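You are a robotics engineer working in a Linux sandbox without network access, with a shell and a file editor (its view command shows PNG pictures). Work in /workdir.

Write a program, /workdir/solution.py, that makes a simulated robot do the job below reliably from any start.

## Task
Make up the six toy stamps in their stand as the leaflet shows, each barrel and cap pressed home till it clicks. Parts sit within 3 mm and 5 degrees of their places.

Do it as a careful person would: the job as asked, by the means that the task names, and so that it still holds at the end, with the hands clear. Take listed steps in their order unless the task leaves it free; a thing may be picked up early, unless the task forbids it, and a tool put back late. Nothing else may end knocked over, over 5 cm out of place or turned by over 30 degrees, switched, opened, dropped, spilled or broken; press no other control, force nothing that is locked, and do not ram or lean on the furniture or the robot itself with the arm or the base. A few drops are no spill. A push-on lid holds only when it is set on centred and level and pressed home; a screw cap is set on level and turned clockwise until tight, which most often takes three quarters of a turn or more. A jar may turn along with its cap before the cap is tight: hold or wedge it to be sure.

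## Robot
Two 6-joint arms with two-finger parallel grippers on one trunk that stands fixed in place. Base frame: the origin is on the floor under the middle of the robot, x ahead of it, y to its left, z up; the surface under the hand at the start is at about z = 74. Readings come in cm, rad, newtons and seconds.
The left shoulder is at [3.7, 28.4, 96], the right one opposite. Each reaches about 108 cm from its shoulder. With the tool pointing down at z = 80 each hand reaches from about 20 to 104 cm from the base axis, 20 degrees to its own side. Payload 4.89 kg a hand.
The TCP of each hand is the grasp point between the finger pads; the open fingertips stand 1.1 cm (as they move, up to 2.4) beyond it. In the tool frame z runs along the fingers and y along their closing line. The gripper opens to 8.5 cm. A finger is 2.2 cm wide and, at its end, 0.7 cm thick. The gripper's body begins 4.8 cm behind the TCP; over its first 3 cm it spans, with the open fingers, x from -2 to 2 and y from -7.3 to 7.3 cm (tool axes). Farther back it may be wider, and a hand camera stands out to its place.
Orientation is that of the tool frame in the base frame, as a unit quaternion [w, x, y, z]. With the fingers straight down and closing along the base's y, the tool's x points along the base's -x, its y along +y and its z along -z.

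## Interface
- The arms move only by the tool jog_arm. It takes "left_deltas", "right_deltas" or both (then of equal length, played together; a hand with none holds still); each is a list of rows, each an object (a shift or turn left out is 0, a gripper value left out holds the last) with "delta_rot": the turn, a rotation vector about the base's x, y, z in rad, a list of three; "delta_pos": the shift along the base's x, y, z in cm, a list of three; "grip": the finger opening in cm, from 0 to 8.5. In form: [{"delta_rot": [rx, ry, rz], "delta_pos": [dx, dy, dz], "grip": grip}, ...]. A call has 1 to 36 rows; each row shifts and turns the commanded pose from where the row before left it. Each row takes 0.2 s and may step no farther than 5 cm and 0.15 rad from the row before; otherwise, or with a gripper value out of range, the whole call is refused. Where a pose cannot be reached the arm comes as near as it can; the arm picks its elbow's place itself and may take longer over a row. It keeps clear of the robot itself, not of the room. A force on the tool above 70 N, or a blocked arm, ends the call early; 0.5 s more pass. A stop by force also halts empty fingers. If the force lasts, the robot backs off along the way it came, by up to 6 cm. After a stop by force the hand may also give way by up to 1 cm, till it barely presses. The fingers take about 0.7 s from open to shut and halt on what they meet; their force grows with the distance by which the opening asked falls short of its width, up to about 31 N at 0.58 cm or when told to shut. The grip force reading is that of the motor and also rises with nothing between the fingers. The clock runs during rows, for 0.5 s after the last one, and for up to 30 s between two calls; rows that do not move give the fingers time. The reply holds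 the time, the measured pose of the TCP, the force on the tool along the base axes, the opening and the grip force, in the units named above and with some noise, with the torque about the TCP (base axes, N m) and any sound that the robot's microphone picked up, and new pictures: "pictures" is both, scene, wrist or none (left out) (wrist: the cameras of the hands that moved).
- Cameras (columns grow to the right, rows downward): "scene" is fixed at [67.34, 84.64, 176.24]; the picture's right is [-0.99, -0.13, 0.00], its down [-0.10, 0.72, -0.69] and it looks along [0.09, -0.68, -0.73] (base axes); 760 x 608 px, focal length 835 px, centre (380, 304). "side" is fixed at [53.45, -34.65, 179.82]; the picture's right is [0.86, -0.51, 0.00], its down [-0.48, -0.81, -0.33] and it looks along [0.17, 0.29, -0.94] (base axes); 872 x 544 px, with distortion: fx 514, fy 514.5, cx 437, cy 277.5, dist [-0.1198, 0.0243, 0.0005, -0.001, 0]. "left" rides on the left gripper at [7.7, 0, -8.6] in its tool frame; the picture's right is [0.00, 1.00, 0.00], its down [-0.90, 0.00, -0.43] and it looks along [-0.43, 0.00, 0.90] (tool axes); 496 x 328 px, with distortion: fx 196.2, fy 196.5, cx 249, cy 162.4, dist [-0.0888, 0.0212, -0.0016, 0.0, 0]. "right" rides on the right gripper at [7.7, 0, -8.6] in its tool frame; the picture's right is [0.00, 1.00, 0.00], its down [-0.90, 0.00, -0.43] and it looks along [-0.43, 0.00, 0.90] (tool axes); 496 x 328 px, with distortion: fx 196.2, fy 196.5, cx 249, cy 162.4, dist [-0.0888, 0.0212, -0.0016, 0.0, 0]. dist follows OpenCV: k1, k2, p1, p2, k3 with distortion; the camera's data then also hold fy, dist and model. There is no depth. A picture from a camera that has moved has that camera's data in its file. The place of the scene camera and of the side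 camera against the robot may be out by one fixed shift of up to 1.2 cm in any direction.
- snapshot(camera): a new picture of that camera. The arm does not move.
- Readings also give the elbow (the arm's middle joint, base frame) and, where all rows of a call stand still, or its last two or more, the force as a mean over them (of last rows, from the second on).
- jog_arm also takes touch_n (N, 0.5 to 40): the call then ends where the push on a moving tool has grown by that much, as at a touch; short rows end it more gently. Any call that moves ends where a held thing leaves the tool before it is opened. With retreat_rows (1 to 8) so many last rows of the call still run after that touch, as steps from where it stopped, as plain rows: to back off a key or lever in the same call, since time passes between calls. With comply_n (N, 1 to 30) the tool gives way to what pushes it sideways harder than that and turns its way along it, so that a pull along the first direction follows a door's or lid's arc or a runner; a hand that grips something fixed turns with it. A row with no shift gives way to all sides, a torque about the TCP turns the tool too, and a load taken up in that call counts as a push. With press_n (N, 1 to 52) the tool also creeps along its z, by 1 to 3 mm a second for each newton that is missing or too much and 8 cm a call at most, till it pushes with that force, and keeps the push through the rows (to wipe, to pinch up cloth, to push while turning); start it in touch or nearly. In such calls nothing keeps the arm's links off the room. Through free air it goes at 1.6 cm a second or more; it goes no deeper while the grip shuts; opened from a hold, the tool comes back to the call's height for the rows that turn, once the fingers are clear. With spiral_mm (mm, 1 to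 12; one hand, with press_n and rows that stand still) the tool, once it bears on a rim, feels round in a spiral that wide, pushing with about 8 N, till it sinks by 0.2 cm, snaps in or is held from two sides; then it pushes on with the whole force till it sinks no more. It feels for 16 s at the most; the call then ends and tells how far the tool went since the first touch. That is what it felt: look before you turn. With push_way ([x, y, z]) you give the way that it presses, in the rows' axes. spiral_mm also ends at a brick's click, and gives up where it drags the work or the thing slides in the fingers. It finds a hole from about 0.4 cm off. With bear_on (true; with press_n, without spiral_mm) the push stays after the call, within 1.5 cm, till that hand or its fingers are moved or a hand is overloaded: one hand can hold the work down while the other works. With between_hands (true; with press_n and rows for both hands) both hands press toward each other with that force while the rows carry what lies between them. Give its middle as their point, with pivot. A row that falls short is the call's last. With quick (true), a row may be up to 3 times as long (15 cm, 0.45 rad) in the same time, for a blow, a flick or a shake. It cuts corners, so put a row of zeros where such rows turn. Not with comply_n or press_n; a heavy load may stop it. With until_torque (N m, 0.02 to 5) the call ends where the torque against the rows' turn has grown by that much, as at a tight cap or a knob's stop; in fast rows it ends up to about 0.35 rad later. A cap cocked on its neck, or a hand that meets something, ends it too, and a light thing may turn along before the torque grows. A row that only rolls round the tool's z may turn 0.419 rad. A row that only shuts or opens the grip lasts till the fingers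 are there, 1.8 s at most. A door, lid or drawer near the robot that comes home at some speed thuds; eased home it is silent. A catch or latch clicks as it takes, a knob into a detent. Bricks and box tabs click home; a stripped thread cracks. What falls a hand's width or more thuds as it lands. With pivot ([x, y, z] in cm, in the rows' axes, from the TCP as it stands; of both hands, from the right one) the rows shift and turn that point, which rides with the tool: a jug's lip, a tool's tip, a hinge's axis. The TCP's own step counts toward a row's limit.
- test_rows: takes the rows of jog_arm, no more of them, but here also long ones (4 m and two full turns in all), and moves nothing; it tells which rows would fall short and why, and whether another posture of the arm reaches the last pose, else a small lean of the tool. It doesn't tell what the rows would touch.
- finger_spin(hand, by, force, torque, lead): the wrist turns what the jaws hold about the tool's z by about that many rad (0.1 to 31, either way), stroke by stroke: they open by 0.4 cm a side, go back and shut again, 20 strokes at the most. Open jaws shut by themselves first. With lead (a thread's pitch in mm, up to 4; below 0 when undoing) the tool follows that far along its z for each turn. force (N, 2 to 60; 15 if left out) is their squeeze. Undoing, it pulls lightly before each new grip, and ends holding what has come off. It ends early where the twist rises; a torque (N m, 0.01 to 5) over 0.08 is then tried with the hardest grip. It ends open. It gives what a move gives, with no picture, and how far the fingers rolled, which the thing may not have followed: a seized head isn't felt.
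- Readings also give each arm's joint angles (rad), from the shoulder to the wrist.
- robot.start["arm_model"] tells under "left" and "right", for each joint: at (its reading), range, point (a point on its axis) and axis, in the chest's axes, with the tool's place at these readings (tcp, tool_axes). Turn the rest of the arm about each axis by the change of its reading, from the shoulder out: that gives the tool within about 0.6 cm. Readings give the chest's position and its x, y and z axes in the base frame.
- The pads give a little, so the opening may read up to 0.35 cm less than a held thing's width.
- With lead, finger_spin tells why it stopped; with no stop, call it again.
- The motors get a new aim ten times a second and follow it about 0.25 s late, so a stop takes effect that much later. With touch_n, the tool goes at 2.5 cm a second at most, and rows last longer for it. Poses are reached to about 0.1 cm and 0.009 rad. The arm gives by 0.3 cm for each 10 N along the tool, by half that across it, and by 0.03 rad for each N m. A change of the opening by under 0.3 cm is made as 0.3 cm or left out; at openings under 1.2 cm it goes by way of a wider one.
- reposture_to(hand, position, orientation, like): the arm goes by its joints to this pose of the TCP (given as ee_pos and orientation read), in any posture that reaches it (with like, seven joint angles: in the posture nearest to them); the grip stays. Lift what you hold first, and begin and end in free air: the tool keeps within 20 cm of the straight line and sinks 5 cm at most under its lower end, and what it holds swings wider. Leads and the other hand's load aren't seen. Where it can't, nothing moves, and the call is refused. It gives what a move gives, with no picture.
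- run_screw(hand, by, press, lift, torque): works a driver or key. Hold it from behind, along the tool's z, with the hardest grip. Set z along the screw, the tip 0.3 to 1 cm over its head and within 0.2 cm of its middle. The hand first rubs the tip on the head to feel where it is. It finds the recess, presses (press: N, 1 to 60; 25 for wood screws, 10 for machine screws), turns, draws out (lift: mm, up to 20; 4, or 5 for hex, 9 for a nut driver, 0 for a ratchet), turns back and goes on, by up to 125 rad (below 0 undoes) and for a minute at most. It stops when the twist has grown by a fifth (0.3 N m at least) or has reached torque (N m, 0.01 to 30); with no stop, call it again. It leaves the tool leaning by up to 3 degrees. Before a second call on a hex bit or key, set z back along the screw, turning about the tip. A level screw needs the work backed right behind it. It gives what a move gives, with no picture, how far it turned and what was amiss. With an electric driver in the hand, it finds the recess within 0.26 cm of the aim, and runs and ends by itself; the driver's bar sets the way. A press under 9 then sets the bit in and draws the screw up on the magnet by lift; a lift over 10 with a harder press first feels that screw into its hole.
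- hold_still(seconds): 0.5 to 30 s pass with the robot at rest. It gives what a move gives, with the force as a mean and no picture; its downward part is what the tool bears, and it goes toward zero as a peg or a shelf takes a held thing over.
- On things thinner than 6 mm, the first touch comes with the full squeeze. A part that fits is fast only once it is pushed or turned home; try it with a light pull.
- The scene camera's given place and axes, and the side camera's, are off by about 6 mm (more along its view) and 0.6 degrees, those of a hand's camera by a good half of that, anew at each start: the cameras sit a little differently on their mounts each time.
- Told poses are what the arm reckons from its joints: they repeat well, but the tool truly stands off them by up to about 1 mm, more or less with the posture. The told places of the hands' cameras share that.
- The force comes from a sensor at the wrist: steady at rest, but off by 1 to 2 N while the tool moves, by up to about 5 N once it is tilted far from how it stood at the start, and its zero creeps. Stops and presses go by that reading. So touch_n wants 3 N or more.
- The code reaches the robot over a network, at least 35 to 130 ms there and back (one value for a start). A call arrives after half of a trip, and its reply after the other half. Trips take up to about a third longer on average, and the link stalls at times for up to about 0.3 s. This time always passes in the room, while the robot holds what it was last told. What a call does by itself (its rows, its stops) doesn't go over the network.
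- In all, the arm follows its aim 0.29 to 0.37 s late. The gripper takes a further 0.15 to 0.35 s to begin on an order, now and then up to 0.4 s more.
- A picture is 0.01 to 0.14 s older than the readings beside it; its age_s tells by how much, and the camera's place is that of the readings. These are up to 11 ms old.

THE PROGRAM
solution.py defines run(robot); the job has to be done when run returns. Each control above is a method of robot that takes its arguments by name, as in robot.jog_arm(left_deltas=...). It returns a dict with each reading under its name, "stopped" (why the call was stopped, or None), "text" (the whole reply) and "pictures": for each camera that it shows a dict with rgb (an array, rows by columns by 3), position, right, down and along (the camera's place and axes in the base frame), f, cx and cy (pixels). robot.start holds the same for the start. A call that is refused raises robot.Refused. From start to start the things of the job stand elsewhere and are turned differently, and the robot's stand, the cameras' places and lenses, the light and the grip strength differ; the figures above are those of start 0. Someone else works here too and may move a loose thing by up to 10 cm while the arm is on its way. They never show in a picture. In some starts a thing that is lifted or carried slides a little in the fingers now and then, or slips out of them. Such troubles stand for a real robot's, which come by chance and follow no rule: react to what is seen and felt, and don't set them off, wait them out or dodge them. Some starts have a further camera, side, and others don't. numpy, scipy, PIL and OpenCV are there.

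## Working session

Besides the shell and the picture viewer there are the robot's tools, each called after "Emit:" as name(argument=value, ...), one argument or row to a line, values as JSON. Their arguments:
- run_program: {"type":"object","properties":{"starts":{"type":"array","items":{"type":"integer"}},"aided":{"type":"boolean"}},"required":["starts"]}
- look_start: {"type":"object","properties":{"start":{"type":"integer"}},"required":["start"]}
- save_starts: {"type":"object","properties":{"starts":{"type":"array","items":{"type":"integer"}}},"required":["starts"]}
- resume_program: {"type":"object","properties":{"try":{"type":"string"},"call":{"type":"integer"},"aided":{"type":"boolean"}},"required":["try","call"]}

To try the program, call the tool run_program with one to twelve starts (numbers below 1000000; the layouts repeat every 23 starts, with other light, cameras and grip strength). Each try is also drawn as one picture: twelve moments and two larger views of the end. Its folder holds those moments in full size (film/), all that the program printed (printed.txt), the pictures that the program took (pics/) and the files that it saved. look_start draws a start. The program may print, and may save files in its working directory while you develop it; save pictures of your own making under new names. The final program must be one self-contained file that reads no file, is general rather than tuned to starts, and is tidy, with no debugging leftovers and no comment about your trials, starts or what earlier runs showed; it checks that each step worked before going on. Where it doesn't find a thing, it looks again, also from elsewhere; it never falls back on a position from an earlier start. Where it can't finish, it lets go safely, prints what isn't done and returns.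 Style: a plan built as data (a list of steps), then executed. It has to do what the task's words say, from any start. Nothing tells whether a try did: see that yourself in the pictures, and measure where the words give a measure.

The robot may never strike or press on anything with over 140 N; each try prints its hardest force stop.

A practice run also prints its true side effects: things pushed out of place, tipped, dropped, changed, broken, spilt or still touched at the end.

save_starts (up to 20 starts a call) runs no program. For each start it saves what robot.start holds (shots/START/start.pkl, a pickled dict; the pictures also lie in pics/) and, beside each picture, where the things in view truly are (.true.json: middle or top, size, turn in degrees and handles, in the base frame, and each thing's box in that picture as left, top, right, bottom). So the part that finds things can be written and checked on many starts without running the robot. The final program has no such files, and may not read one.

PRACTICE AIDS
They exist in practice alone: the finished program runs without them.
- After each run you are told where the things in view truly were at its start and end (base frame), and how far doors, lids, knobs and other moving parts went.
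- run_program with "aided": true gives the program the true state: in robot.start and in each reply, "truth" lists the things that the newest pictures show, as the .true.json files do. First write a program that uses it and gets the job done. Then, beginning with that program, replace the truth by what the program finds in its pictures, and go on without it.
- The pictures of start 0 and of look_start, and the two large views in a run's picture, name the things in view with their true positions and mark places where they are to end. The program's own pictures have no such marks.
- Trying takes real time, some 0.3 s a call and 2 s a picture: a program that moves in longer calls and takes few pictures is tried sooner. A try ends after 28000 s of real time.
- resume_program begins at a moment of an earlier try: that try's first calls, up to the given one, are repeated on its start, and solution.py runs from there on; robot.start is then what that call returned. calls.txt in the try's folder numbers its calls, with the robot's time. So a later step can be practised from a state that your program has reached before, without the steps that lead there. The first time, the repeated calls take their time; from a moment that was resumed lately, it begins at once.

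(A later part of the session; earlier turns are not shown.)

View /workdir/v/a.png

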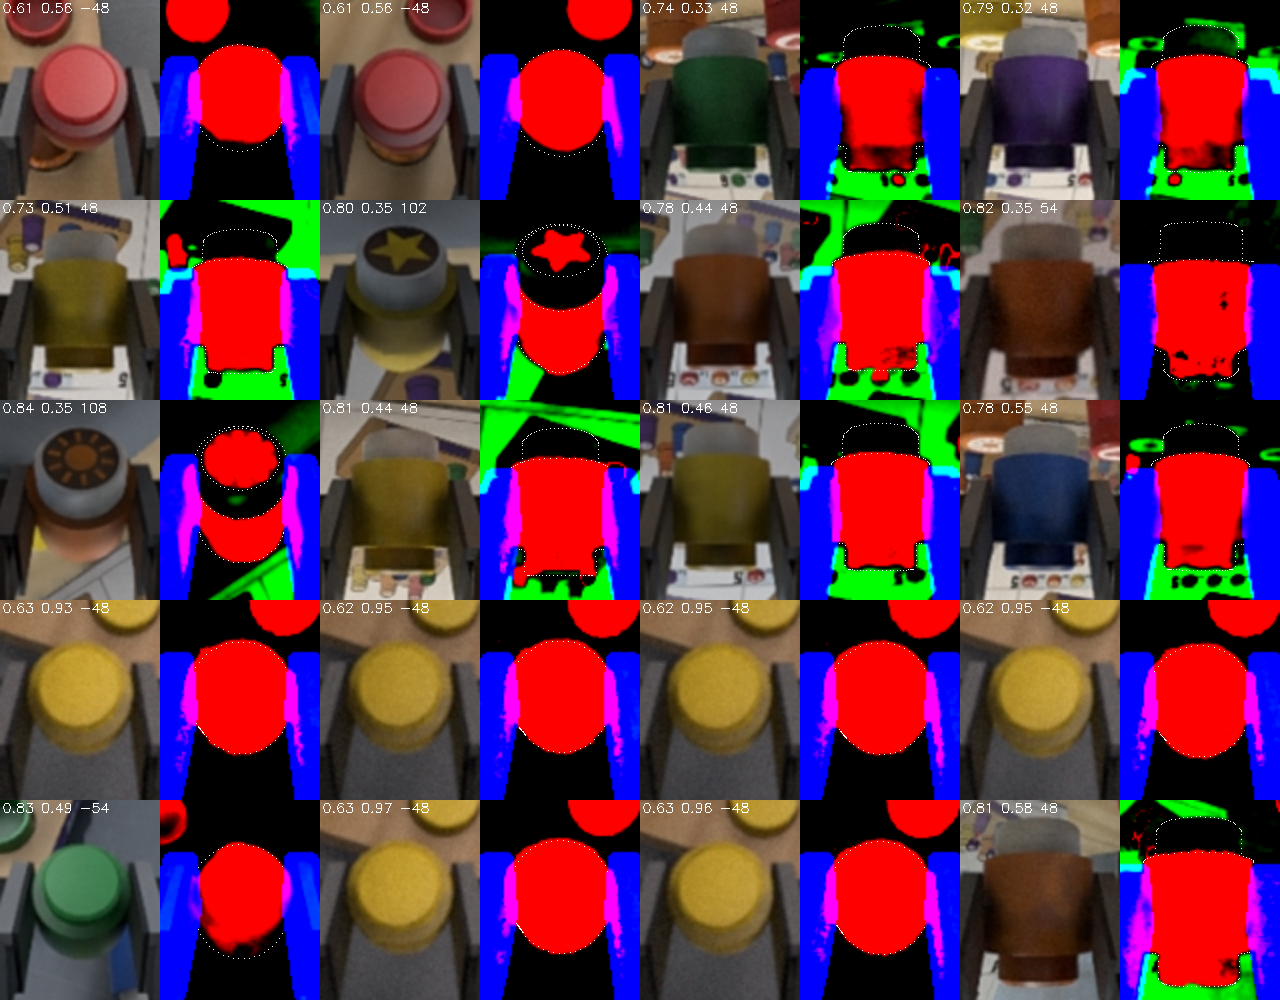

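```bash
cd /workdir; wc -l src/*.py; cat dev/build.sh; cat src/a_base.py src/b_view.py src/c_shape.py
```

```text
  177 src/a_base.py
  175 src/b_view.py
  142 src/c_shape.py
   78 src/d_label.py
  246 src/e_world.py
  173 src/f_arm.py
  134 src/g_plan.py
  329 src/h_job.py
 1454 total
#!/bin/bash
# build.sh [dev]
cd /workdir
python - "$@" <<'PY'
import glob,sys
s="\n\n\n".join(open(f).read().strip("\n") for f in sorted(glob.glob('src/[a-z]_*.py')))+"\n"
for a in sys.argv[1:]: s+="\n"+open(f'dev/{a}.py').read()
open('solution.py','w').write(s)
compile(s,'solution.py','exec')
PY
wc -l solution.py
"""Make up six toy stamps in their stand, in the order of the leaflet.

Lengths are in cm, angles in degrees unless a name says otherwise, and poses are 4 x 4 matrices.
A part's own frame has its origin in the middle and z along the axis, upward in the finished stamp.
"""
from collections import namedtuple
from contextlib import suppress
from copy import copy
from dataclasses import dataclass

import cv2
import numpy as np
from scipy.spatial.transform import Rotation

# ----------------------------------------------------------------------------- the job

KINDS = ("cup", "barrel", "cap")
BACK_ROW, FRONT_ROW = ("red", "orange", "yellow"), ("green", "blue", "purple")
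PLAN = [(kind, colour) for row in (BACK_ROW, FRONT_ROW) for kind in KINDS for colour in row]

TABLE_Z, MAT_Z, STAND_Z = 74.0, 74.6, 77.3
MAT_HALF, STAND_HALF = np.array([15.5, 35.0]), np.array([6.2, 9.5])
HOLE_PITCH, HOLE_DEPTH = 6.15, 0.7
HOLES = {colour: np.array([x * HOLE_PITCH / 2, (1 - i) * HOLE_PITCH, -HOLE_DEPTH])
         for x, row in ((1, BACK_ROW), (-1, FRONT_ROW)) for i, colour in enumerate(row)}
HOME = {"cup": 0.9, "barrel": 2.95, "cap": 5.1}  # height of each part's middle above its hole's floor
HUES = {"red": 1, "orange": 23, "yellow": 46, "green": 129, "blue": 221, "purple": 268}
WOOD_HUE = 32


class Trouble(Exception):
    """A step did not work; the message says what was seen or felt."""


# ----------------------------------------------------------------------------- geometry

X, Y, Z = np.eye(3)
LOCKED = 1e-3  # the spread of a fitted parameter that is not to change


def norm(v):
    return np.linalg.norm(v, axis=-1)


def unit(v):
    return v / np.maximum(norm(v), 1e-9)[..., None]


def dot(a, b):
    return np.sum(a * b, axis=-1)


def angle(a, b):
    return np.degrees(np.arccos(np.clip(dot(unit(a), unit(b)), -1, 1)))


def ramp(value, low, high):
    return np.clip((value - low) / (high - low), 0, 1)


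def frame(x, y, z, origin):
    """Poses from their axes and origins, which may be stacked."""
    top = np.stack(np.broadcast_arrays(x, y, z, origin), axis=-1)
    return np.concatenate([top, np.broadcast_to([0, 0, 0, 1.0], top.shape[:-2] + (1, 4))], axis=-2)


def shift(vector):
    return frame(X, Y, Z, np.asarray(vector, float))


def turn(axis, degrees):
    radians = np.radians(degrees)[..., None]
    return frame(*(v * np.cos(radians) + np.cross(axis, v) * np.sin(radians) + axis * dot(axis, v) * (1 - np.cos(radians))
                   for v in (X, Y, Z)), np.zeros(3))


def nudge(pose, change):
    """The pose shifted by change[:3] and turned about its own origin by the rotation vector change[3:]."""
    moved = pose.copy()
    moved[:3, :3] = cv2.Rodrigues(np.radians(change[3:]))[0] @ pose[:3, :3]
    moved[:3, 3] += change[:3]
    return moved


def swing(pose, axis):
    """The pose turned about its origin, by the shortest way, till its z lies along the axis."""
    return nudge(pose, np.r_[0, 0, 0, unit(np.cross(pose[:3, 2], axis)) * angle(pose[:3, 2], axis)])


def inv(pose):
    return np.linalg.inv(pose)


def place_of(pose):
    return pose[..., :3, 3]


def axis_of(pose):
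    return pose[..., :3, 2]


def carry(pose, points):
    return points @ np.swapaxes(pose[..., :3, :3], -1, -2) + pose[..., None, :3, 3]


def heading(vector):
    return np.degrees(np.arctan2(vector[..., 1], vector[..., 0]))


def wrap(degrees, period=360):
    return (degrees + period / 2) % period - period / 2


def rotation_between(start, end):
    """The rotation vector, in radians, that turns one pose into another."""
    return Rotation.from_matrix(end[..., :3, :3] @ np.swapaxes(start[..., :3, :3], -1, -2)).as_rotvec()


def box_distance(points, half):
    """Signed distance from a box about the origin."""
    excess = np.abs(points) - half
    return norm(np.maximum(excess, 0)) + np.minimum(excess.max(-1), 0)


def outside(pose, half, points):
    """Signed distance, seen from above, of points from the rectangle at this pose."""
    return box_distance((points[..., :2] - pose[:2, 3]) @ pose[:2, :2], half)


def circle(count):
    a = (np.arange(count) + 0.5) * 2 * np.pi / count
    return np.stack([np.cos(a), np.sin(a), 0 * a], axis=1)


def lattice(*axes):
    return np.stack(np.meshgrid(*axes, indexing="ij"), axis=-1)


def box_skin(low, high, spacing):
    """Points that cover the faces of a box."""
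    points = lattice(*(np.linspace(a, b, int((b - a) / spacing) + 2) for a, b in zip(low, high))).reshape(-1, 3)
    return points[((points == low) | (points == high)).any(1)]


def disc(radius):
    """A round structuring element, its radius in cells."""
    steps = np.arange(-int(radius), int(radius) + 1)
    return (norm(lattice(steps, steps)) <= radius).astype(np.uint8)


# ----------------------------------------------------------------------------- the hand

MOUNT = frame(Y, unit(np.array([-0.903, 0, -0.43])), unit(np.array([-0.43, 0, 0.903])), np.array([7.7, 0, -8.6]))
PAD_HALF, WIDE_OPEN = 1.1, 8.5
WORKSPACE = shift([80, 0, MAT_Z])  # the middle of what both hands reach


def tip_reach(opening):
    """How far the fingertips stand beyond the TCP; they swing on links as the hand shuts."""
    return np.sqrt(5.75 ** 2 - (opening / 2 - 0.55) ** 2) - 3.3


def finger_boxes(opening):
    """Pads, finger bones, knuckles and linkage as (low corner, high corner) in the tool's frame."""
    gap, tip = opening / 2, tip_reach(opening)
    side = [((-PAD_HALF, gap, tip - 3.8), (PAD_HALF, gap + 0.75, tip)),
            ((-0.8, gap, tip - 4.4), (0.8, gap + 1.4, tip - 1.9)),
            ((-1.0, gap, tip - 6.6), (1.0, gap + 3.6, tip - 4.1)),
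            ((-2.0, 0, -10.5), (2.0, 7.3, -4.8))]
    return side + [((a[0], -b[1], a[2]), (b[0], -a[1], b[2])) for a, b in side]


BODY_BOXES = [((-3.8, -3.8, -21.0), (3.8, 3.8, -10.0)),
              ((3.8, -1.3, -12.3), (9.6, 1.3, -8.2)),
              ((-5.9, -1.9, -12.8), (-3.5, 1.9, -8.5))]


# ----------------------------------------------------------------------------- pictures

class View:
    """One picture of a hand's camera, balanced so that the mat is a grey of brightness 1."""

    def __init__(self, picture, tool, opening, mount, mat, last_grey):
        self.tool, self.pose = tool, tool @ mount
        self.lens = np.array([[picture["f"], 0, picture["cx"]],
                              [0, picture.get("fy", picture["f"]), picture["cy"]], [0, 0, 1]])
        self.dist = np.array(picture.get("dist", np.zeros(5)), float)
        self.rgb = cv2.GaussianBlur(picture["rgb"].astype(np.float32), (0, 0), 0.6)
        self.open = np.pad(np.ones(np.subtract(self.rgb.shape[:2], 6), np.float32), 3)
        self.open = self.behind([carry(tool, box_skin(*box, 1.5)) for box in finger_boxes(opening)]).open
        self.grey = self.mat_grey(mat, last_grey)
        self.rgb /= self.grey
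        red, green, blue = cv2.split(self.rgb)
        self.tones = cv2.merge([red - green, (red + green) / 2 - blue, 0.3 * green])
        self.hue, self.sat, self.value = cv2.split(cv2.cvtColor(self.rgb, cv2.COLOR_RGB2HSV))
        self.maps = {}

    def behind(self, solids):
        """The same view with the pixels shut that these solids, given as clouds of points, cover."""
        view = copy(self)
        view.open = self.open.copy()
        for points in solids:
            points = carry(inv(self.pose), points)
            points = points[points[:, 2] > 0.4 * norm(points)]
            if len(points) > 2:
                hull = cv2.convexHull(self.pixels(points).round().astype(np.int32))
                cv2.fillConvexPoly(view.open, hull, 0)
                cv2.polylines(view.open, [hull], True, 0, 3)
        return view

    def mat_grey(self, mat, last_grey):
        """The commonest colour among the cooler pixels where the mat lies."""
        rows, columns = self.open.shape
        pixels = np.mgrid[0:columns:4, 0:rows:4].reshape(2, -1).T
        on_mat = outside(WORKSPACE if mat is None else mat, MAT_HALF, self.on_level(pixels, MAT_Z)) < 0
        u, v = pixels[self.shows(pixels) & on_mat].T
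        if len(u) < 600 and last_grey is not None:
            return last_grey
        logs = np.log(self.rgb[v, u] + 1)
        coolness = logs[:, 2] - logs[:, 0]
        low, high = np.percentile(coolness, [55, 88])
        centre = np.median(logs[(coolness >= low) & (coolness <= high)], axis=0)
        for _ in range(6):
            off = logs - centre
            weight = np.exp(-(off.mean(1) / 0.3) ** 2 - off.var(1) / 0.05 ** 2) + 1e-9
            centre = weight @ logs / weight.sum()
        return np.exp(centre).astype(np.float32)

    def likeness(self, name):
        """How much each pixel looks like the named paint, or like wood, mat, white and so on."""
        if name not in self.maps:
            if name == "bright":
                found = self.value
            elif name == "white":
                found = ramp(self.rgb.min(2), 1.0, 1.35) * ramp(self.sat, 0.35, 0.2)
            elif name == "mat":
                found = ramp(self.sat, 0.22, 0.12) * ramp(self.value, 0.45, 0.6) * ramp(self.value, 1.7, 1.4)
            elif name == "pale":
                found = ramp(self.sat, 0.26, 0.18) * ramp(self.value, 0.5, 0.7)
            elif name == "ground":
                found = np.maximum(self.likeness("mat"), self.likeness("wood") * ramp(self.value, 0.7, 0.9))
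            elif name == "wood":
                found = ramp(np.abs(self.hue - WOOD_HUE), 14, 8) * ramp(self.sat, 0.15, 0.3) * ramp(self.sat, 0.7, 0.55)
            else:
                off = np.abs(wrap(self.hue - HUES[name]))
                found = ramp(self.sat * self.value, 0.08, 0.2) * ramp(self.sat, 0.15, 0.3)
                if name in ("orange", "yellow"):
                    apart = (self.hue - WOOD_HUE) * np.sign(HUES[name] - WOOD_HUE)
                    found *= ramp(off, 14, 9) * ramp(apart / 8 + (self.sat - 0.45) / 0.25, 0.6, 1.1)
                else:
                    found *= ramp(off, 13, 8) if name == "red" else ramp(off, 26, 16)
            self.maps[name] = found.astype(np.float32)
        return self.maps[name]

    def pixels(self, points):
        """Pixels of points given in the camera's frame; those far outside the picture are pushed off it."""
        x, y = np.moveaxis(points[..., :2] / np.maximum(points[..., 2:], 1e-3), -1, 0)
        r = np.minimum(x * x + y * y, 4)
        k1, k2, p1, p2, k3 = self.dist
        gain = 1 + r * (k1 + r * (k2 + r * k3))
        cross = np.clip(x * y, -4, 4)
        u = x * gain + 2 * p1 * cross + p2 * (r + 2 * np.minimum(x * x, 4))
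        v = y * gain + 2 * p2 * cross + p1 * (r + 2 * np.minimum(y * y, 4))
        return np.clip(np.stack([u, v], axis=-1), -9, 9) * self.lens.diagonal()[:2] + self.lens[:2, 2]

    def project(self, points):
        return self.pixels((points - place_of(self.pose)) @ self.pose[:3, :3])

    def range_to(self, point):
        return norm(point - place_of(self.pose))

    def rays(self, pixels):
        """Directions, in the camera's frame, through the pixels."""
        flat = cv2.undistortPointsIter(np.reshape(pixels, (-1, 1, 2)).astype(float), self.lens, self.dist,
                                       None, None, (cv2.TERM_CRITERIA_COUNT, 15, 0))[:, 0]
        return unit(np.c_[flat, np.ones(len(flat))])

    def on_level(self, pixels, z):
        rays = self.rays(pixels) @ self.pose[:3, :3].T
        return place_of(self.pose) + rays * (z - self.pose[2, 3]) / np.minimum(rays[:, 2:], -1e-3)

    @staticmethod
    def read(image, pixels):
        """Values of the image at a list or a grid of pixels, and zero outside it."""
        grid = np.asarray(pixels, np.float32).reshape(len(pixels), -1, 2)
        values = cv2.remap(image, grid[..., 0], grid[..., 1], cv2.INTER_LINEAR)
        return values.reshape(np.shape(pixels)[:-1] + image.shape[2:])

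    def shows(self, pixels):
        """Which pixels lie in the picture and are not covered."""
        return self.read(self.open, pixels) > 0.5


def find_edges(view, pixels, normals, gates, reach):
    """Search each normal for the edge where the gate's likeness falls; gives offsets and weights."""
    steps = np.arange(-reach - 2, reach + 2.1, 0.5)
    line = pixels[:, None] + normals[:, None] * steps[:, None]
    tones = view.read(view.tones, line)
    likeness = np.zeros(line.shape[:2])
    for name in set(gates):
        likeness[gates == name] = view.read(view.likeness(name), line[gates == name])
    slope = norm(tones[:, 5:-3] - tones[:, 3:-5])
    fall = np.clip(likeness[:, :-8] - likeness[:, 8:], 0, 1)
    offsets = steps[4:-4]
    peak = (slope[:, 1:-1] >= slope[:, :-2]) & (slope[:, 1:-1] >= slope[:, 2:])
    merit = (slope * fall * np.exp(-0.5 * (offsets / reach) ** 2))[:, 1:-1] * peak
    rows, best = np.arange(len(pixels)), merit.argmax(1) + 1
    before, top, after = (slope[rows, best + i] for i in (-1, 0, 1))
    between = np.clip((after - before) / np.maximum(4 * top - 2 * before - 2 * after, 1e-6), -1, 1)
    weights = ramp(fall[rows, best], 0.15, 0.6) * ramp(top, 0.02, 0.12) * (merit.max(1) > 0)
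    return offsets[best] + 0.5 * between, weights


def align(views, edges_of, placing, spread, reaches):
    """Fit parameters so that a model's edges lie on the pictures' edges.

    placing(x, view) gives the model's pose in that camera's frame, edges_of(view, that pose) its edge points,
    their normals in the picture and their gates. Each parameter is drawn to zero as its spread says.
    Gives the parameters and the share of the edge points that found their edge.
    """
    x, share = np.zeros(len(spread)), 0.0
    for reach in reaches:
        slopes, errors, weights = [], [], []
        for view in views:
            pose = placing(x, view)
            points, normals, gates = edges_of(view, pose)
            if len(points):
                pixels = view.pixels(carry(pose, points))
                offsets, found = find_edges(view, pixels, normals, gates, reach)
                nudged = np.stack([placing(x + d, view) for d in 0.01 * np.eye(len(x))])
                slopes.append(dot(view.pixels(carry(nudged, points)) - pixels, normals).T / 0.01)
                errors.append(offsets)
                weights.append(found)
        if not errors:
            return x, 0.0
        slopes, errors, weights = np.concatenate(slopes), np.concatenate(errors), np.concatenate(weights)
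        step, prior = np.zeros(len(x)), np.diag(1 / np.square(spread))
        for scale in np.array([1, 0.5, 0.25, 0.2]) * reach:
            trust = weights / (1 + ((errors - slopes @ step) / scale) ** 2) ** 2
            step = np.linalg.solve(slopes.T * trust @ slopes + prior, slopes.T * trust @ errors - prior @ x)
        x = x + step
        share = np.mean((np.abs(errors - slopes @ step) < 0.9) & (weights > 0.2))
    return x, share


def edge_normals(view, pose, points, tangents):
    """Pixels of model points and the picture's normals to their tangents."""
    pixels = view.pixels(carry(pose, points))
    along = unit(view.pixels(carry(pose, points + 0.01 * tangents)) - pixels)
    return pixels, along[:, ::-1] * [1, -1]


# ----------------------------------------------------------------------------- the shapes of the parts

# What a ray may meet; where two of these border, the edge belongs to the later one.
NOTHING, INK, FLOOR, LABEL, WHITE, SHADED, PAINT, SUNK = range(8)


class Shape:
    """A solid of revolution about z. Its profile lists (radius, z, surface up to the next point)."""

    def __init__(self, *profile):
        self.r, self.z, self.surface = np.array(profile, float).T
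        self.radius, self.half = self.r.max(), self.z.max()
        steps = np.arange(0, len(profile) - 1, 0.125)
        radii, heights = (np.interp(steps, np.arange(len(profile)), v) for v in (self.r, self.z))
        self.skin = (circle(44)[:, None] * radii[:, None] + Z * heights[:, None]).reshape(-1, 3)
        self.hull = (circle(16)[:, None] * self.r[:, None] + Z * self.z[:, None]).reshape(-1, 3)

    def cast(self, eye, rays):
        """The surface that each ray from the eye meets first."""
        r0, z0, dr, dz = self.r[:-1], self.z[:-1], np.diff(self.r), np.diff(self.z)
        flat = dz == 0
        slope = dr / np.where(flat, 1, dz)
        across, rise = rays[:, :2], rays[:, 2:]
        at_eye = r0 + slope * (eye[2] - z0)
        a = dot(across, across)[:, None] - (slope * rise) ** 2
        b = (across @ eye[:2])[:, None] - at_eye * slope * rise
        c = eye[:2] @ eye[:2] - at_eye ** 2
        with np.errstate(invalid="ignore", divide="ignore"):
            t = np.where(flat, (z0 - eye[2]) / rise, (-b - np.sign(dz) * np.sqrt(b * b - a * c)) / a)
            radius = np.hypot(eye[0] + t * across[:, :1], eye[1] + t * across[:, 1:])
            part = np.where(flat, (radius - r0) / dr, (eye[2] + t * rise - z0) / dz)
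        t = np.where((part >= 0) & (part <= 1) & (t > 0), t, np.inf)
        return np.where(np.isfinite(t.min(1)), self.surface[t.argmin(1)], NOTHING).astype(int)

    def seen_along(self, pose, rays):
        """The surface seen along each ray, with pose and rays in the camera's frame."""
        return self.cast(place_of(inv(pose)), rays @ pose[:3, :3])

    def edges(self, view, pose, colour):
        """Points where one surface is seen to end against another, their normals and their gates."""
        eye, ring = place_of(inv(pose)), circle(56)
        points = [ring * r + Z * z for r, z in zip(self.r, self.z) if r > 0]
        tangents = [np.cross(Z, ring)] * len(points)
        for r0, z0, dr, dz in zip(self.r, self.z, np.diff(self.r), np.diff(self.z)):
            cosine = (r0 + dr / dz * (eye[2] - z0)) / norm(eye[:2]) if dz > 0.3 else 1
            for side in (-1, 1) if abs(cosine) < 1 else ():
                out = turn(Z, heading(eye) + side * np.degrees(np.arccos(cosine)))[:3, 0]
                part = np.arange(0.1, dz - 0.05, 0.15)[:, None] / dz
                points.append(out * (r0 + part * dr) + Z * (z0 + part * dz))
                tangents.append(np.tile(out * dr + Z * dz, (len(part), 1)))
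        points = np.concatenate(points)
        pixels, normals = edge_normals(view, pose, points, np.concatenate(tangents))
        behind, ahead = (self.seen_along(pose, view.rays(pixels + side * normals)) for side in (-0.15, 0.15))
        inner, outer = np.maximum(ahead, behind), np.minimum(ahead, behind)
        gates = np.where(inner == WHITE, "white", np.where(outer == SHADED, "bright", colour))
        keep = (inner != outer) & ((inner == PAINT) | (inner == WHITE)) & view.shows(pixels)
        return points[keep], np.where((ahead > behind)[:, None], -normals, normals)[keep], gates[keep]


SHAPES = {
    "cup": Shape((0, -0.9, PAINT), (1.6, -0.9, PAINT), (1.65, -0.82, PAINT), (1.65, 0.82, PAINT), (1.6, 0.88, PAINT),
                 (1.33, 0.88, SHADED), (1.33, -0.65, FLOOR), (0, -0.65, FLOOR)),
    "barrel": Shape((0, -2.25, INK), (1.08, -2.25, WHITE), (1.16, -2.25, WHITE), (1.3, -2.1, WHITE),
                    (1.3, -1.13, PAINT), (1.65, -1.13, PAINT), (1.5, 1.43, PAINT), (1.14, 1.43, PAINT),
                    (1.14, 2.15, PAINT), (1.04, 2.25, PAINT), (0, 2.25, PAINT)),
    "cap": Shape((0, 0.3, FLOOR), (1.2, 0.3, SHADED), (1.2, -0.69, PAINT), (1.5, -0.69, PAINT), (1.5, 0.63, PAINT),
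                 (1.44, 0.69, PAINT), (1.08, 0.69, LABEL), (0, 0.69, LABEL)),
}

# A stamp as it stands in its hole once the named part is on, from the hole's floor.
IN_HOLE = ((0, 0, SUNK), (1.65, 0, SUNK), (1.65, 0.8, PAINT))
STACKS = {
    "cup": Shape(*IN_HOLE, (1.65, 1.72, PAINT), (1.6, 1.78, PAINT), (1.33, 1.78, SHADED), (1.33, 0.25, FLOOR),
                 (0, 0.25, FLOOR)),
    "barrel": Shape(*IN_HOLE, (1.65, 1.8, PAINT), (1.5, 4.38, PAINT), (1.14, 4.38, PAINT), (1.14, 5.1, PAINT),
                    (1.04, 5.2, PAINT), (0, 5.2, PAINT)),
    "cap": Shape(*IN_HOLE, (1.65, 1.8, PAINT), (1.5, 4.4, PAINT), (1.5, 5.73, PAINT), (1.44, 5.79, PAINT),
                 (1.08, 5.79, LABEL), (0, 5.79, LABEL)),
}


def fit_shape(views, shape, colour, pose, spread, reaches=(5, 3, 2, 2), axes=np.eye(4)):
    """Refine a pose; spread says how far it may shift along and turn about the given axes."""
    local = inv(axes) @ pose
    x, share = align(views, lambda view, at: shape.edges(view, at, colour),
                     lambda x, view: inv(view.pose) @ axes @ nudge(local, x), spread, reaches)
    return axes @ nudge(local, x), share


def outline(half, gate, outward=1):
    """The edge model of a slab's top, without the sides on which its flanks show."""
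    def edges(view, pose):
        eye, points, outs = place_of(inv(pose)), [], []
        for out, depth, length in ((X, *half), (-X, *half), (Y, *half[::-1]), (-Y, *half[::-1])):
            if eye @ out < depth - 0.3 or outward < 0:
                along = np.linspace(1.3 - length, length - 1.3, 50)[:, None]
                points.append(out * depth + np.cross(Z, out) * along)
                outs.append(np.tile(out, (len(along), 1)))
        points, outs = np.concatenate(points), np.concatenate(outs)
        pixels, normals = edge_normals(view, pose, points, np.cross(Z, outs))
        normals *= outward * np.sign(dot(normals, view.pixels(carry(pose, points + 0.01 * outs)) - pixels))[:, None]
        keep = view.shows(pixels)
        return points[keep], normals[keep], np.full(keep.sum(), gate)
    return edges


STAND_EDGES, MAT_EDGES = outline(STAND_HALF, "wood"), outline(MAT_HALF, "wood", -1)


class Patch:
    """The pixels round a spot of paint, against which a solid's look is scored."""

    def __init__(self, view, colour, point):
        steps = np.linspace(-3.6, 3.6, 37)
        right = unit(np.cross(view.pose[:3, 1], point - place_of(view.pose)))
        down = unit(np.cross(point - place_of(view.pose), right))
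        pixels = view.project(point + lattice(steps, steps) @ np.stack([down, right]))
        paint, shown = view.read(view.likeness(colour), pixels), view.shows(pixels)
        _, blobs = cv2.connectedComponents(cv2.dilate((paint * shown > 0.3).astype(np.uint8), disc(1)))
        own = paint * np.isin(blobs, np.setdiff1d(blobs[12:25, 12:25], 0))
        filled = cv2.morphologyEx(np.pad(own, 7), cv2.MORPH_CLOSE, disc(6.2))[7:-7, 7:-7]
        self.view, self.whole = view, shown[7:30, 7:30].mean()
        self.rays, self.paint, self.filled = view.rays(pixels[shown]), paint[shown], filled[shown]
        self.white = (view.read(view.likeness("white"), pixels) * (1 - paint))[shown]

    def match(self, shape, pose):
        """How well the solid explains the patch, and the level shift that would bring it onto the paint."""
        seen = shape.seen_along(inv(self.view.pose) @ pose, self.rays)
        body, label, die = np.isin(seen, (PAINT, SHADED, FLOOR, LABEL)), seen == LABEL, seen == WHITE
        filled = np.where(die, self.paint, self.filled) * ~np.isin(seen, (INK, SUNK))
        if (body & ~label).sum() < 10 or filled.sum() < 1:
            return 0.0, np.zeros(3)
        score = filled[body].sum() / (body.sum() + filled[~body].sum()) - self.white[body & ~label].mean()
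        if label.sum() > 15:
            score -= 0.2 * ramp(self.paint[label].mean(), 0.8, 0.95) + 0.2 * ramp(self.white[label].mean(), 0.1, 0)
        if die.sum() > 15:
            score -= 0.1 * ramp(self.white[die].mean(), 0.25, 0)
        aims = np.stack([body @ self.rays, filled @ self.rays]) @ self.view.pose[:3, :3].T
        spots = aims * (pose[2, 3] - self.view.pose[2, 3]) / np.minimum(aims[:, 2:], -1e-3)
        return score, spots[1] - spots[0]
```

```bash
cd /workdir; cat src/d_label.py src/e_world.py
```

```text
# ----------------------------------------------------------------------------- the pictures on the caps

# Each picture says where it has ink. Points are complex, the real axis is up and the imaginary one is left.
LABEL_RADIUS, LABEL_Z = 1.08, 0.69


def folded(p, count):
    """The point turned and mirrored into the half sector beside the real axis."""
    return np.abs(p) * np.exp(1j * np.radians(np.abs(wrap(np.angle(p, deg=True), 360 / count))))


def heart(p):
    p = folded(p, 1)
    return (np.abs(p - (0.28 + 0.36j)) < 0.39) | (p.real < 0.28) & (p.imag < np.minimum(0.72 + p.real, 0.68))


def sun(p):
    p = folded(p, 10)
    return (np.abs(p) < 0.35) | (np.abs(p.real - 0.68) < 0.16) & (p.imag < 0.06)


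def star(p):
    p = folded(p, 5)
    return p.imag < 0.37 * (0.81 - p.real)


def flower(p):
    return (np.abs(folded(p, 5) - 0.47) < 0.3) & (np.abs(p) > 0.27) | (np.abs(p) < 0.15)


def moon(p):
    return (np.abs(p) < 0.745) & (np.abs(p - (0.174 - 0.364j)) > 0.67)


def smiley(p):
    ring, eyes = np.abs(np.abs(p) - 0.75) < 0.05, np.abs(folded(p, 1) - (0.22 + 0.25j)) < 0.11
    return ring | eyes | (np.abs(np.abs(p) - 0.41) < 0.06) & (p.real < -0.12)


PICTURES = {"red": (heart, 1), "orange": (sun, 10), "yellow": (star, 5),
            "green": (flower, 5), "blue": (moon, 1), "purple": (smiley, 1)}


def symmetry(kind, colour):
    """In how many turns about its axis a part looks the same; a plain round part counts as 30."""
    return PICTURES[colour][1] if kind == "cap" else 30


def read_label(view, colour, pose):
    """The cap's pose turned so that its x points to the top of its picture."""
    steps = np.linspace(-1.6, 1.6, 161)
    flat = lattice(steps, steps) @ [1, 1j]
    polar = np.arange(0.1, 1.25, 0.05)[:, None] * np.exp(1j * np.radians(np.arange(360)))

    def detail(image):
        """The image's fine detail, as strong under glare or in shade as elsewhere."""
        fine = image - cv2.GaussianBlur(image, (0, 0), 4)
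        power = cv2.GaussianBlur(fine ** 2, (0, 0), 15)
        return fine / np.sqrt(power + 0.1 * power[40:120, 40:120].mean() + 1e-12)

    def rings(image, centres):
        """Spectra of the image on rings round each centre, at unit power."""
        index = (polar + centres.reshape(-1, 1, 1) - flat[0, 0]) / (steps[1] - steps[0])
        values = View.read(image, np.stack([index.imag, index.real], axis=-1)) * np.sqrt(np.abs(polar))
        return np.fft.rfft(values / np.sqrt((values ** 2).sum((1, 2), keepdims=True) + 1e-9))
    drawn = (PICTURES[colour][0](flat) | (np.abs(flat) > LABEL_RADIUS)).astype(np.float32)
    rgb = view.read(view.rgb, view.project(carry(pose, lattice(steps, steps, [LABEL_Z])[:, :, 0])))
    ink = detail(0.5 * rgb.max(2) - rgb.min(2))
    wanted = rings(detail(cv2.GaussianBlur(drawn, (0, 0), 4.5)), np.zeros(1))
    centre = 0
    for step in (0.04, 0.01):
        centres = centre + step * (lattice(np.arange(-3, 4), np.arange(-3, 4)) @ [1, 1j]).ravel()
        scores = 4 * np.fft.irfft((rings(ink, centres) * wanted.conj()).sum(1), 4 * 360)
        best, quarters = np.unravel_index(scores.argmax(), scores.shape)
        centre = centres[best]
    if scores.max() < 0.62:
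        raise Trouble(f"the picture on the {colour} cap could not be read")
    return pose @ turn(Z, quarters / 4)
# ----------------------------------------------------------------------------- what is on the table

CELL = 0.25
CORNER = np.array([40.0, -85.0])
SPOTS = CORNER + CELL * lattice(np.arange(360), np.arange(600))  # the cells of the table's maps
COARSE = SPOTS[::2, ::2]


def cells(points):
    index = np.clip(np.rint((points[..., :2] - CORNER) / CELL).astype(int), 0, np.subtract(SPOTS.shape[:2], 1))
    return index[..., 0], index[..., 1]


def from_above(views, z, name):
    """The named likeness on a level, for each view, with NaN where the view doesn't show it."""
    points = np.dstack([COARSE, np.full(COARSE.shape[:2], z)])
    maps = []
    for view in views:
        pixels = view.project(points)
        maps.append(np.where(view.shows(pixels), view.read(view.likeness(name), pixels), np.nan))
    return np.ma.masked_invalid(maps)


def find_slab(views, half, z, top, ground):
    """The pose of the rectangle that looks like `top` inside and like `ground` outside, and its contrast."""
    contrast = (from_above(views, z, top) - from_above(views, z, ground)).mean(0).filled(0).astype(np.float32)
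    steps = np.arange(-42, 42.1, 2 * CELL)
    found = []
    for yaw in range(-90, 90, 3):
        distance = outside(turn(Z, yaw), half, lattice(steps, steps))
        inner, outer = (distance < 0) & (distance > -4), (distance > 0.7) & (distance < 3.5)
        kernel = (inner / inner.sum() - outer / outer.sum()).astype(np.float32)
        scores = cv2.filter2D(contrast, -1, kernel, borderType=cv2.BORDER_CONSTANT)
        found.append((scores.max(), yaw, *COARSE[np.unravel_index(scores.argmax(), scores.shape)]))
    score, yaw, x, y = max(found)
    return shift([x, y, z]) @ turn(Z, yaw), score


def fit_slab(views, edges, pose, spread, reaches):
    """Refine where a slab lies and how it is turned."""
    def moved(x):
        return nudge(pose, [x[0], x[1], 0, 0, 0, x[2]])
    x, share = align(views, edges, lambda x, view: inv(view.pose) @ moved(x), spread, reaches)
    return moved(x), share


def calibrate(views, stand):
    """How a camera truly sits on its hand, and where that hand finds the stand, from views all round it."""
    def solution(x):
        return MOUNT @ nudge(np.eye(4), x[:6]), nudge(stand, [x[6], x[7], 0, 0, 0, x[8]])

    def placing(x, view):
        mount, pose = solution(x)
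        return inv(view.tool @ mount) @ pose
    x, share = align(views, STAND_EDGES, placing, [0.5, 0.5, 0.5, 1, 1, 1, 2, 2, 5], [10, 8, 5, 3, 2, 2])
    return *solution(x), share


def resting(kind, stance, yaw=0.0):
    """A part's pose on the level z = 0: stance 0 is upright, 90 on its side and 180 upside down."""
    pose = turn(Z, yaw) @ turn(Y, stance + 3.4 * (kind == "barrel" and stance == 90))
    return shift(-Z * carry(pose, SHAPES[kind].skin)[:, 2].min()) @ pose


USUAL_STANCE = {"cup": 0, "barrel": 90, "cap": 0}
RESTS = {kind: [(stance, resting(kind, stance, yaw)) for stance in (0, 90, 180)
                for yaw in (range(0, 360, 24) if stance == 90 else [0])] for kind in KINDS}


@dataclass(eq=False)
class Thing:
    """A loose part as last seen; `guesses` holds a score and a pose for each kind that it might be."""
    colour: str
    guesses: dict
    view: View = None
    clarity: float = 0.0

    @property
    def kind(self):
        return max(self.guesses, key=lambda kind: self.guesses[kind][0])

    @property
    def score(self):
        return self.guesses[self.kind][0]

    @property
    def pose(self):
        return self.guesses[self.kind][1]


def recognise(patch, colour, foot, kinds, spread):
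    """For each kind, the pose resting near the foot point that best explains the patch, with its score."""
    guesses = {}
    for kind in kinds:
        shape, rough, fitted = SHAPES[kind], {}, []
        for stance, rest in RESTS[kind]:
            pose = shift(foot) @ rest
            pose = shift(patch.match(shape, pose)[1]) @ pose
            score = patch.match(shape, pose)[0]
            if score > rough.get(stance, (0,))[0]:
                rough[stance] = score, pose
        for stance, (score, pose) in rough.items():
            if score > max(best for best, _ in rough.values()) - 0.2:
                pose, share = fit_shape([patch.view], shape, colour, pose, spread, (4, 2, 2))
                oddness = 0.08 * (stance != USUAL_STANCE[kind])
                fitted.append((0.7 * patch.match(shape, pose)[0] + 0.3 * share - oddness, pose))
        if fitted:
            guesses[kind] = max(fitted, key=lambda guess: guess[0])
    return guesses


def paint_spots(view, z):
    """Colour and place of each part's worth of paint on this level that has mat or table round it."""
    def smooth(values, kernel):
        sums = [cv2.filter2D(v.astype(np.float32), -1, kernel / kernel.sum()) for v in (values.filled(0), ~values.mask)]
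        return sums[0] / np.maximum(sums[1], 0.1)
    ring = (disc(9.9) - np.pad(disc(6.9), 3)).astype(np.float32)
    ground = smooth(from_above([view], z, "ground")[0], ring)
    for colour in HUES:
        seen = from_above([view], z, colour)[0]
        paint = cv2.morphologyEx(seen.filled(0).astype(np.float32), cv2.MORPH_CLOSE, disc(2.4))
        paint = cv2.GaussianBlur(paint, (0, 0), 2.2)
        peaks = (paint > 0.25 + smooth(seen, ring)) & (paint >= cv2.dilate(paint, disc(5.2))) & (ground > 0.2)
        yield from ((colour, np.r_[spot, z]) for spot in COARSE[peaks])


MARGINS = (0.25, 0.6, 1.25)  # how far sideways the three height maps stand off from things
TRAY_TOP, LEAFLET_SLOPE = TABLE_Z + 10, 1.75


class World:
    """The mat, the stand with what is built in it, the loose parts, and what else is in the way."""

    def __init__(self):
        self.mat = self.stand = None
        self.fixed = np.full(SPOTS.shape[:2], TABLE_Z, np.float32)
        self.things = []
        self.built = {colour: 0 for colour in HUES}  # how many parts of each stamp are in the stand

    def map_fixed(self, views):
        """Heights of table, mat and stand, of the leaflet that leans behind the mat and of the tray beside it."""
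        heights = np.where(outside(self.mat, MAT_HALF, SPOTS) < 0, MAT_Z, TABLE_Z)
        heights[outside(self.stand, STAND_HALF, SPOTS) < 0] = STAND_Z
        pale = from_above(views, TABLE_Z, "pale").mean(0).filled(0).astype(np.float32)
        pale = cv2.resize(pale, None, fx=2, fy=2) > 0.5
        x, y = np.moveaxis((SPOTS - self.mat[:2, 3]) @ self.mat[:2, :2], -1, 0) / MAT_HALF[:, None, None]

        def filled(zone):
            """The convex outline of the largest pale area in the zone, small things left out."""
            mask = cv2.morphologyEx((pale & zone).astype(np.uint8), cv2.MORPH_CLOSE, disc(10))
            blobs = cv2.findContours(cv2.morphologyEx(mask, cv2.MORPH_OPEN, disc(7)), cv2.RETR_EXTERNAL,
                                     cv2.CHAIN_APPROX_SIMPLE)[0]
            hulls = [cv2.convexHull(blob) for blob in sorted(blobs, key=cv2.contourArea)[-1:]]
            return cv2.drawContours(np.zeros_like(mask), hulls, -1, 1, -1)
        leaflet = np.maximum.accumulate(filled((x > 1.08) & (x < 2.1) & (np.abs(y) < 1.05)), axis=0)
        heights += LEAFLET_SLOPE * CELL * np.cumsum(leaflet, axis=0) + 0.5 * leaflet
        for side in (-1, 1):
            tray = cv2.dilate(filled((side * y > 1.15) & (x > -1.1) & (x < 2.1)), disc(2))
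            heights = np.maximum(heights, tray * TRAY_TOP)
        self.fixed = heights.astype(np.float32)

    def floor(self, point):
        """Height of what a part would rest on there."""
        slabs = ((self.stand, STAND_HALF), (self.mat, MAT_HALF))
        return next((pose[2, 3] for pose, half in slabs if outside(pose, half, point) < 0), TABLE_Z)

    def uneven(self, point):
        """Whether a part there might lie across an edge or a hole."""
        return abs(outside(self.mat, MAT_HALF, point)) < 2.4 or outside(self.stand, STAND_HALF, point) < 2.0

    def seat(self, colour):
        """The pose of a stamp's foot in its hole."""
        return self.stand @ shift(HOLES[colour])

    def solids(self, without=()):
        """Shape and pose of the loose parts and the stamps, without the given things and colours of stamps."""
        return ([(SHAPES[thing.kind], thing.pose) for thing in self.things if thing not in without]
                + [(STACKS[KINDS[count - 1]], self.seat(colour)) for colour, count in self.built.items()
                   if count and colour not in without])

    def relief(self, without=()):
        """Maps of the top height of everything, one for each margin."""
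        heights = self.fixed.copy()
        for shape, pose in self.solids(without):
            points = carry(pose, shape.skin)
            np.maximum.at(heights, cells(points), points[:, 2])
        return np.stack([cv2.dilate(heights, disc(margin / CELL + 0.2)) for margin in MARGINS])

    def sight(self, view, point, without=()):
        """The view with all shut that may hide what is at the point."""
        nearer = [carry(pose, shape.hull) for shape, pose in self.solids(without)]
        nearer = [hull for hull in nearer if view.range_to(hull).min() < view.range_to(point) - 1.5]
        if outside(self.stand, STAND_HALF, point) > 0:
            block = carry(self.stand, box_skin([*-STAND_HALF, MAT_Z - STAND_Z], [*STAND_HALF, 0], 2))
            line = np.linspace(point, place_of(view.pose), 40)
            if (outside(self.stand, STAND_HALF, line[line[:, 2] < STAND_Z + 1.5]) < 0.5).any():
                nearer.append(block)
        return view.behind(nearer)

    def without_stand_paint(self, view):
        """The view with the stamps and the coloured name on the stand's front shut."""
        covers = [carry(pose, shape.hull * [1.15, 1.15, 1.04]) for shape, pose in self.solids(self.things)]
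        if place_of(inv(self.stand) @ view.pose)[0] < -STAND_HALF[0]:
            front = box_skin([-STAND_HALF[0] - 0.1, -8.5, -2.6], [-STAND_HALF[0], 8.5, -0.1], 2)
            covers.append(carry(self.stand, front))
        return view.behind(covers)

    def update(self, view, afresh=None):
        """Bring the loose parts up to date with a view; those of the colour `afresh` are all judged anew."""
        open_view, eye = self.without_stand_paint(view), place_of(view.pose)

        def in_range(point):
            return view.range_to(point) < 45 and angle(point - eye, -Z) < 56
        for thing in [thing for thing in self.things if in_range(place_of(thing.pose))]:
            sight = self.sight(open_view, place_of(thing.pose), [thing])
            pixels = view.project(carry(thing.pose, SHAPES[thing.kind].hull * 0.85))
            if sight.shows(pixels).mean() > 0.8 and view.read(view.likeness(thing.colour), pixels).mean() < 0.1:
                self.things.remove(thing)
        for colour, point in paint_spots(open_view, MAT_Z + 1.2):
            on_stand = point + (eye - point) * (STAND_Z - MAT_Z) / (eye[2] - point[2])
            point = on_stand if outside(self.stand, STAND_HALF, on_stand) < 0 else point
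            behind_mat = (point - place_of(self.mat)) @ self.mat[:3, 0] - MAT_HALF[0]
            in_the_open = self.fixed[cells(point)] < self.floor(point) + 3 and behind_mat < 8
            if in_range(point) and in_the_open and self.built[colour] < len(KINDS):
                self.note(view, open_view, colour, point, colour == afresh)

    def note(self, view, open_view, colour, point, afresh):
        """Take in the paint seen at a point, unless a thing there is known from a better view."""
        ray = unit(point - place_of(view.pose))
        known = [thing for thing in self.things
                 if thing.colour == colour and norm(np.cross(place_of(thing.pose) - point, ray)) < 1.8]
        patch = Patch(self.sight(open_view, point, known), colour, point)
        clarity = patch.whole ** 6 / view.range_to(point)
        for thing in known:
            still_there = patch.whole < 0.8 or patch.match(SHAPES[thing.kind], thing.pose)[0] > 0.6
            if still_there and clarity < thing.clarity * (0.5 if afresh else 1.25):
                return
        spread = [0.5, 0.5, 0.1, 4, 4, 15] if self.uneven(point) else [0.5, 0.5, LOCKED, LOCKED, LOCKED, 15]
        guesses = recognise(patch, colour, [*point[:2], self.floor(point)], KINDS[self.built[colour]:], spread)
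        new = Thing(colour, guesses, view, clarity)
        if guesses and new.score > 0.33:
            clash = [thing for thing in self.things if norm((place_of(thing.pose) - place_of(new.pose))[:2]) < 2.2]
            if all(thing.colour == colour or thing.score < new.score for thing in clash):
                self.things = [thing for thing in self.things if thing not in known + clash] + [new]
```

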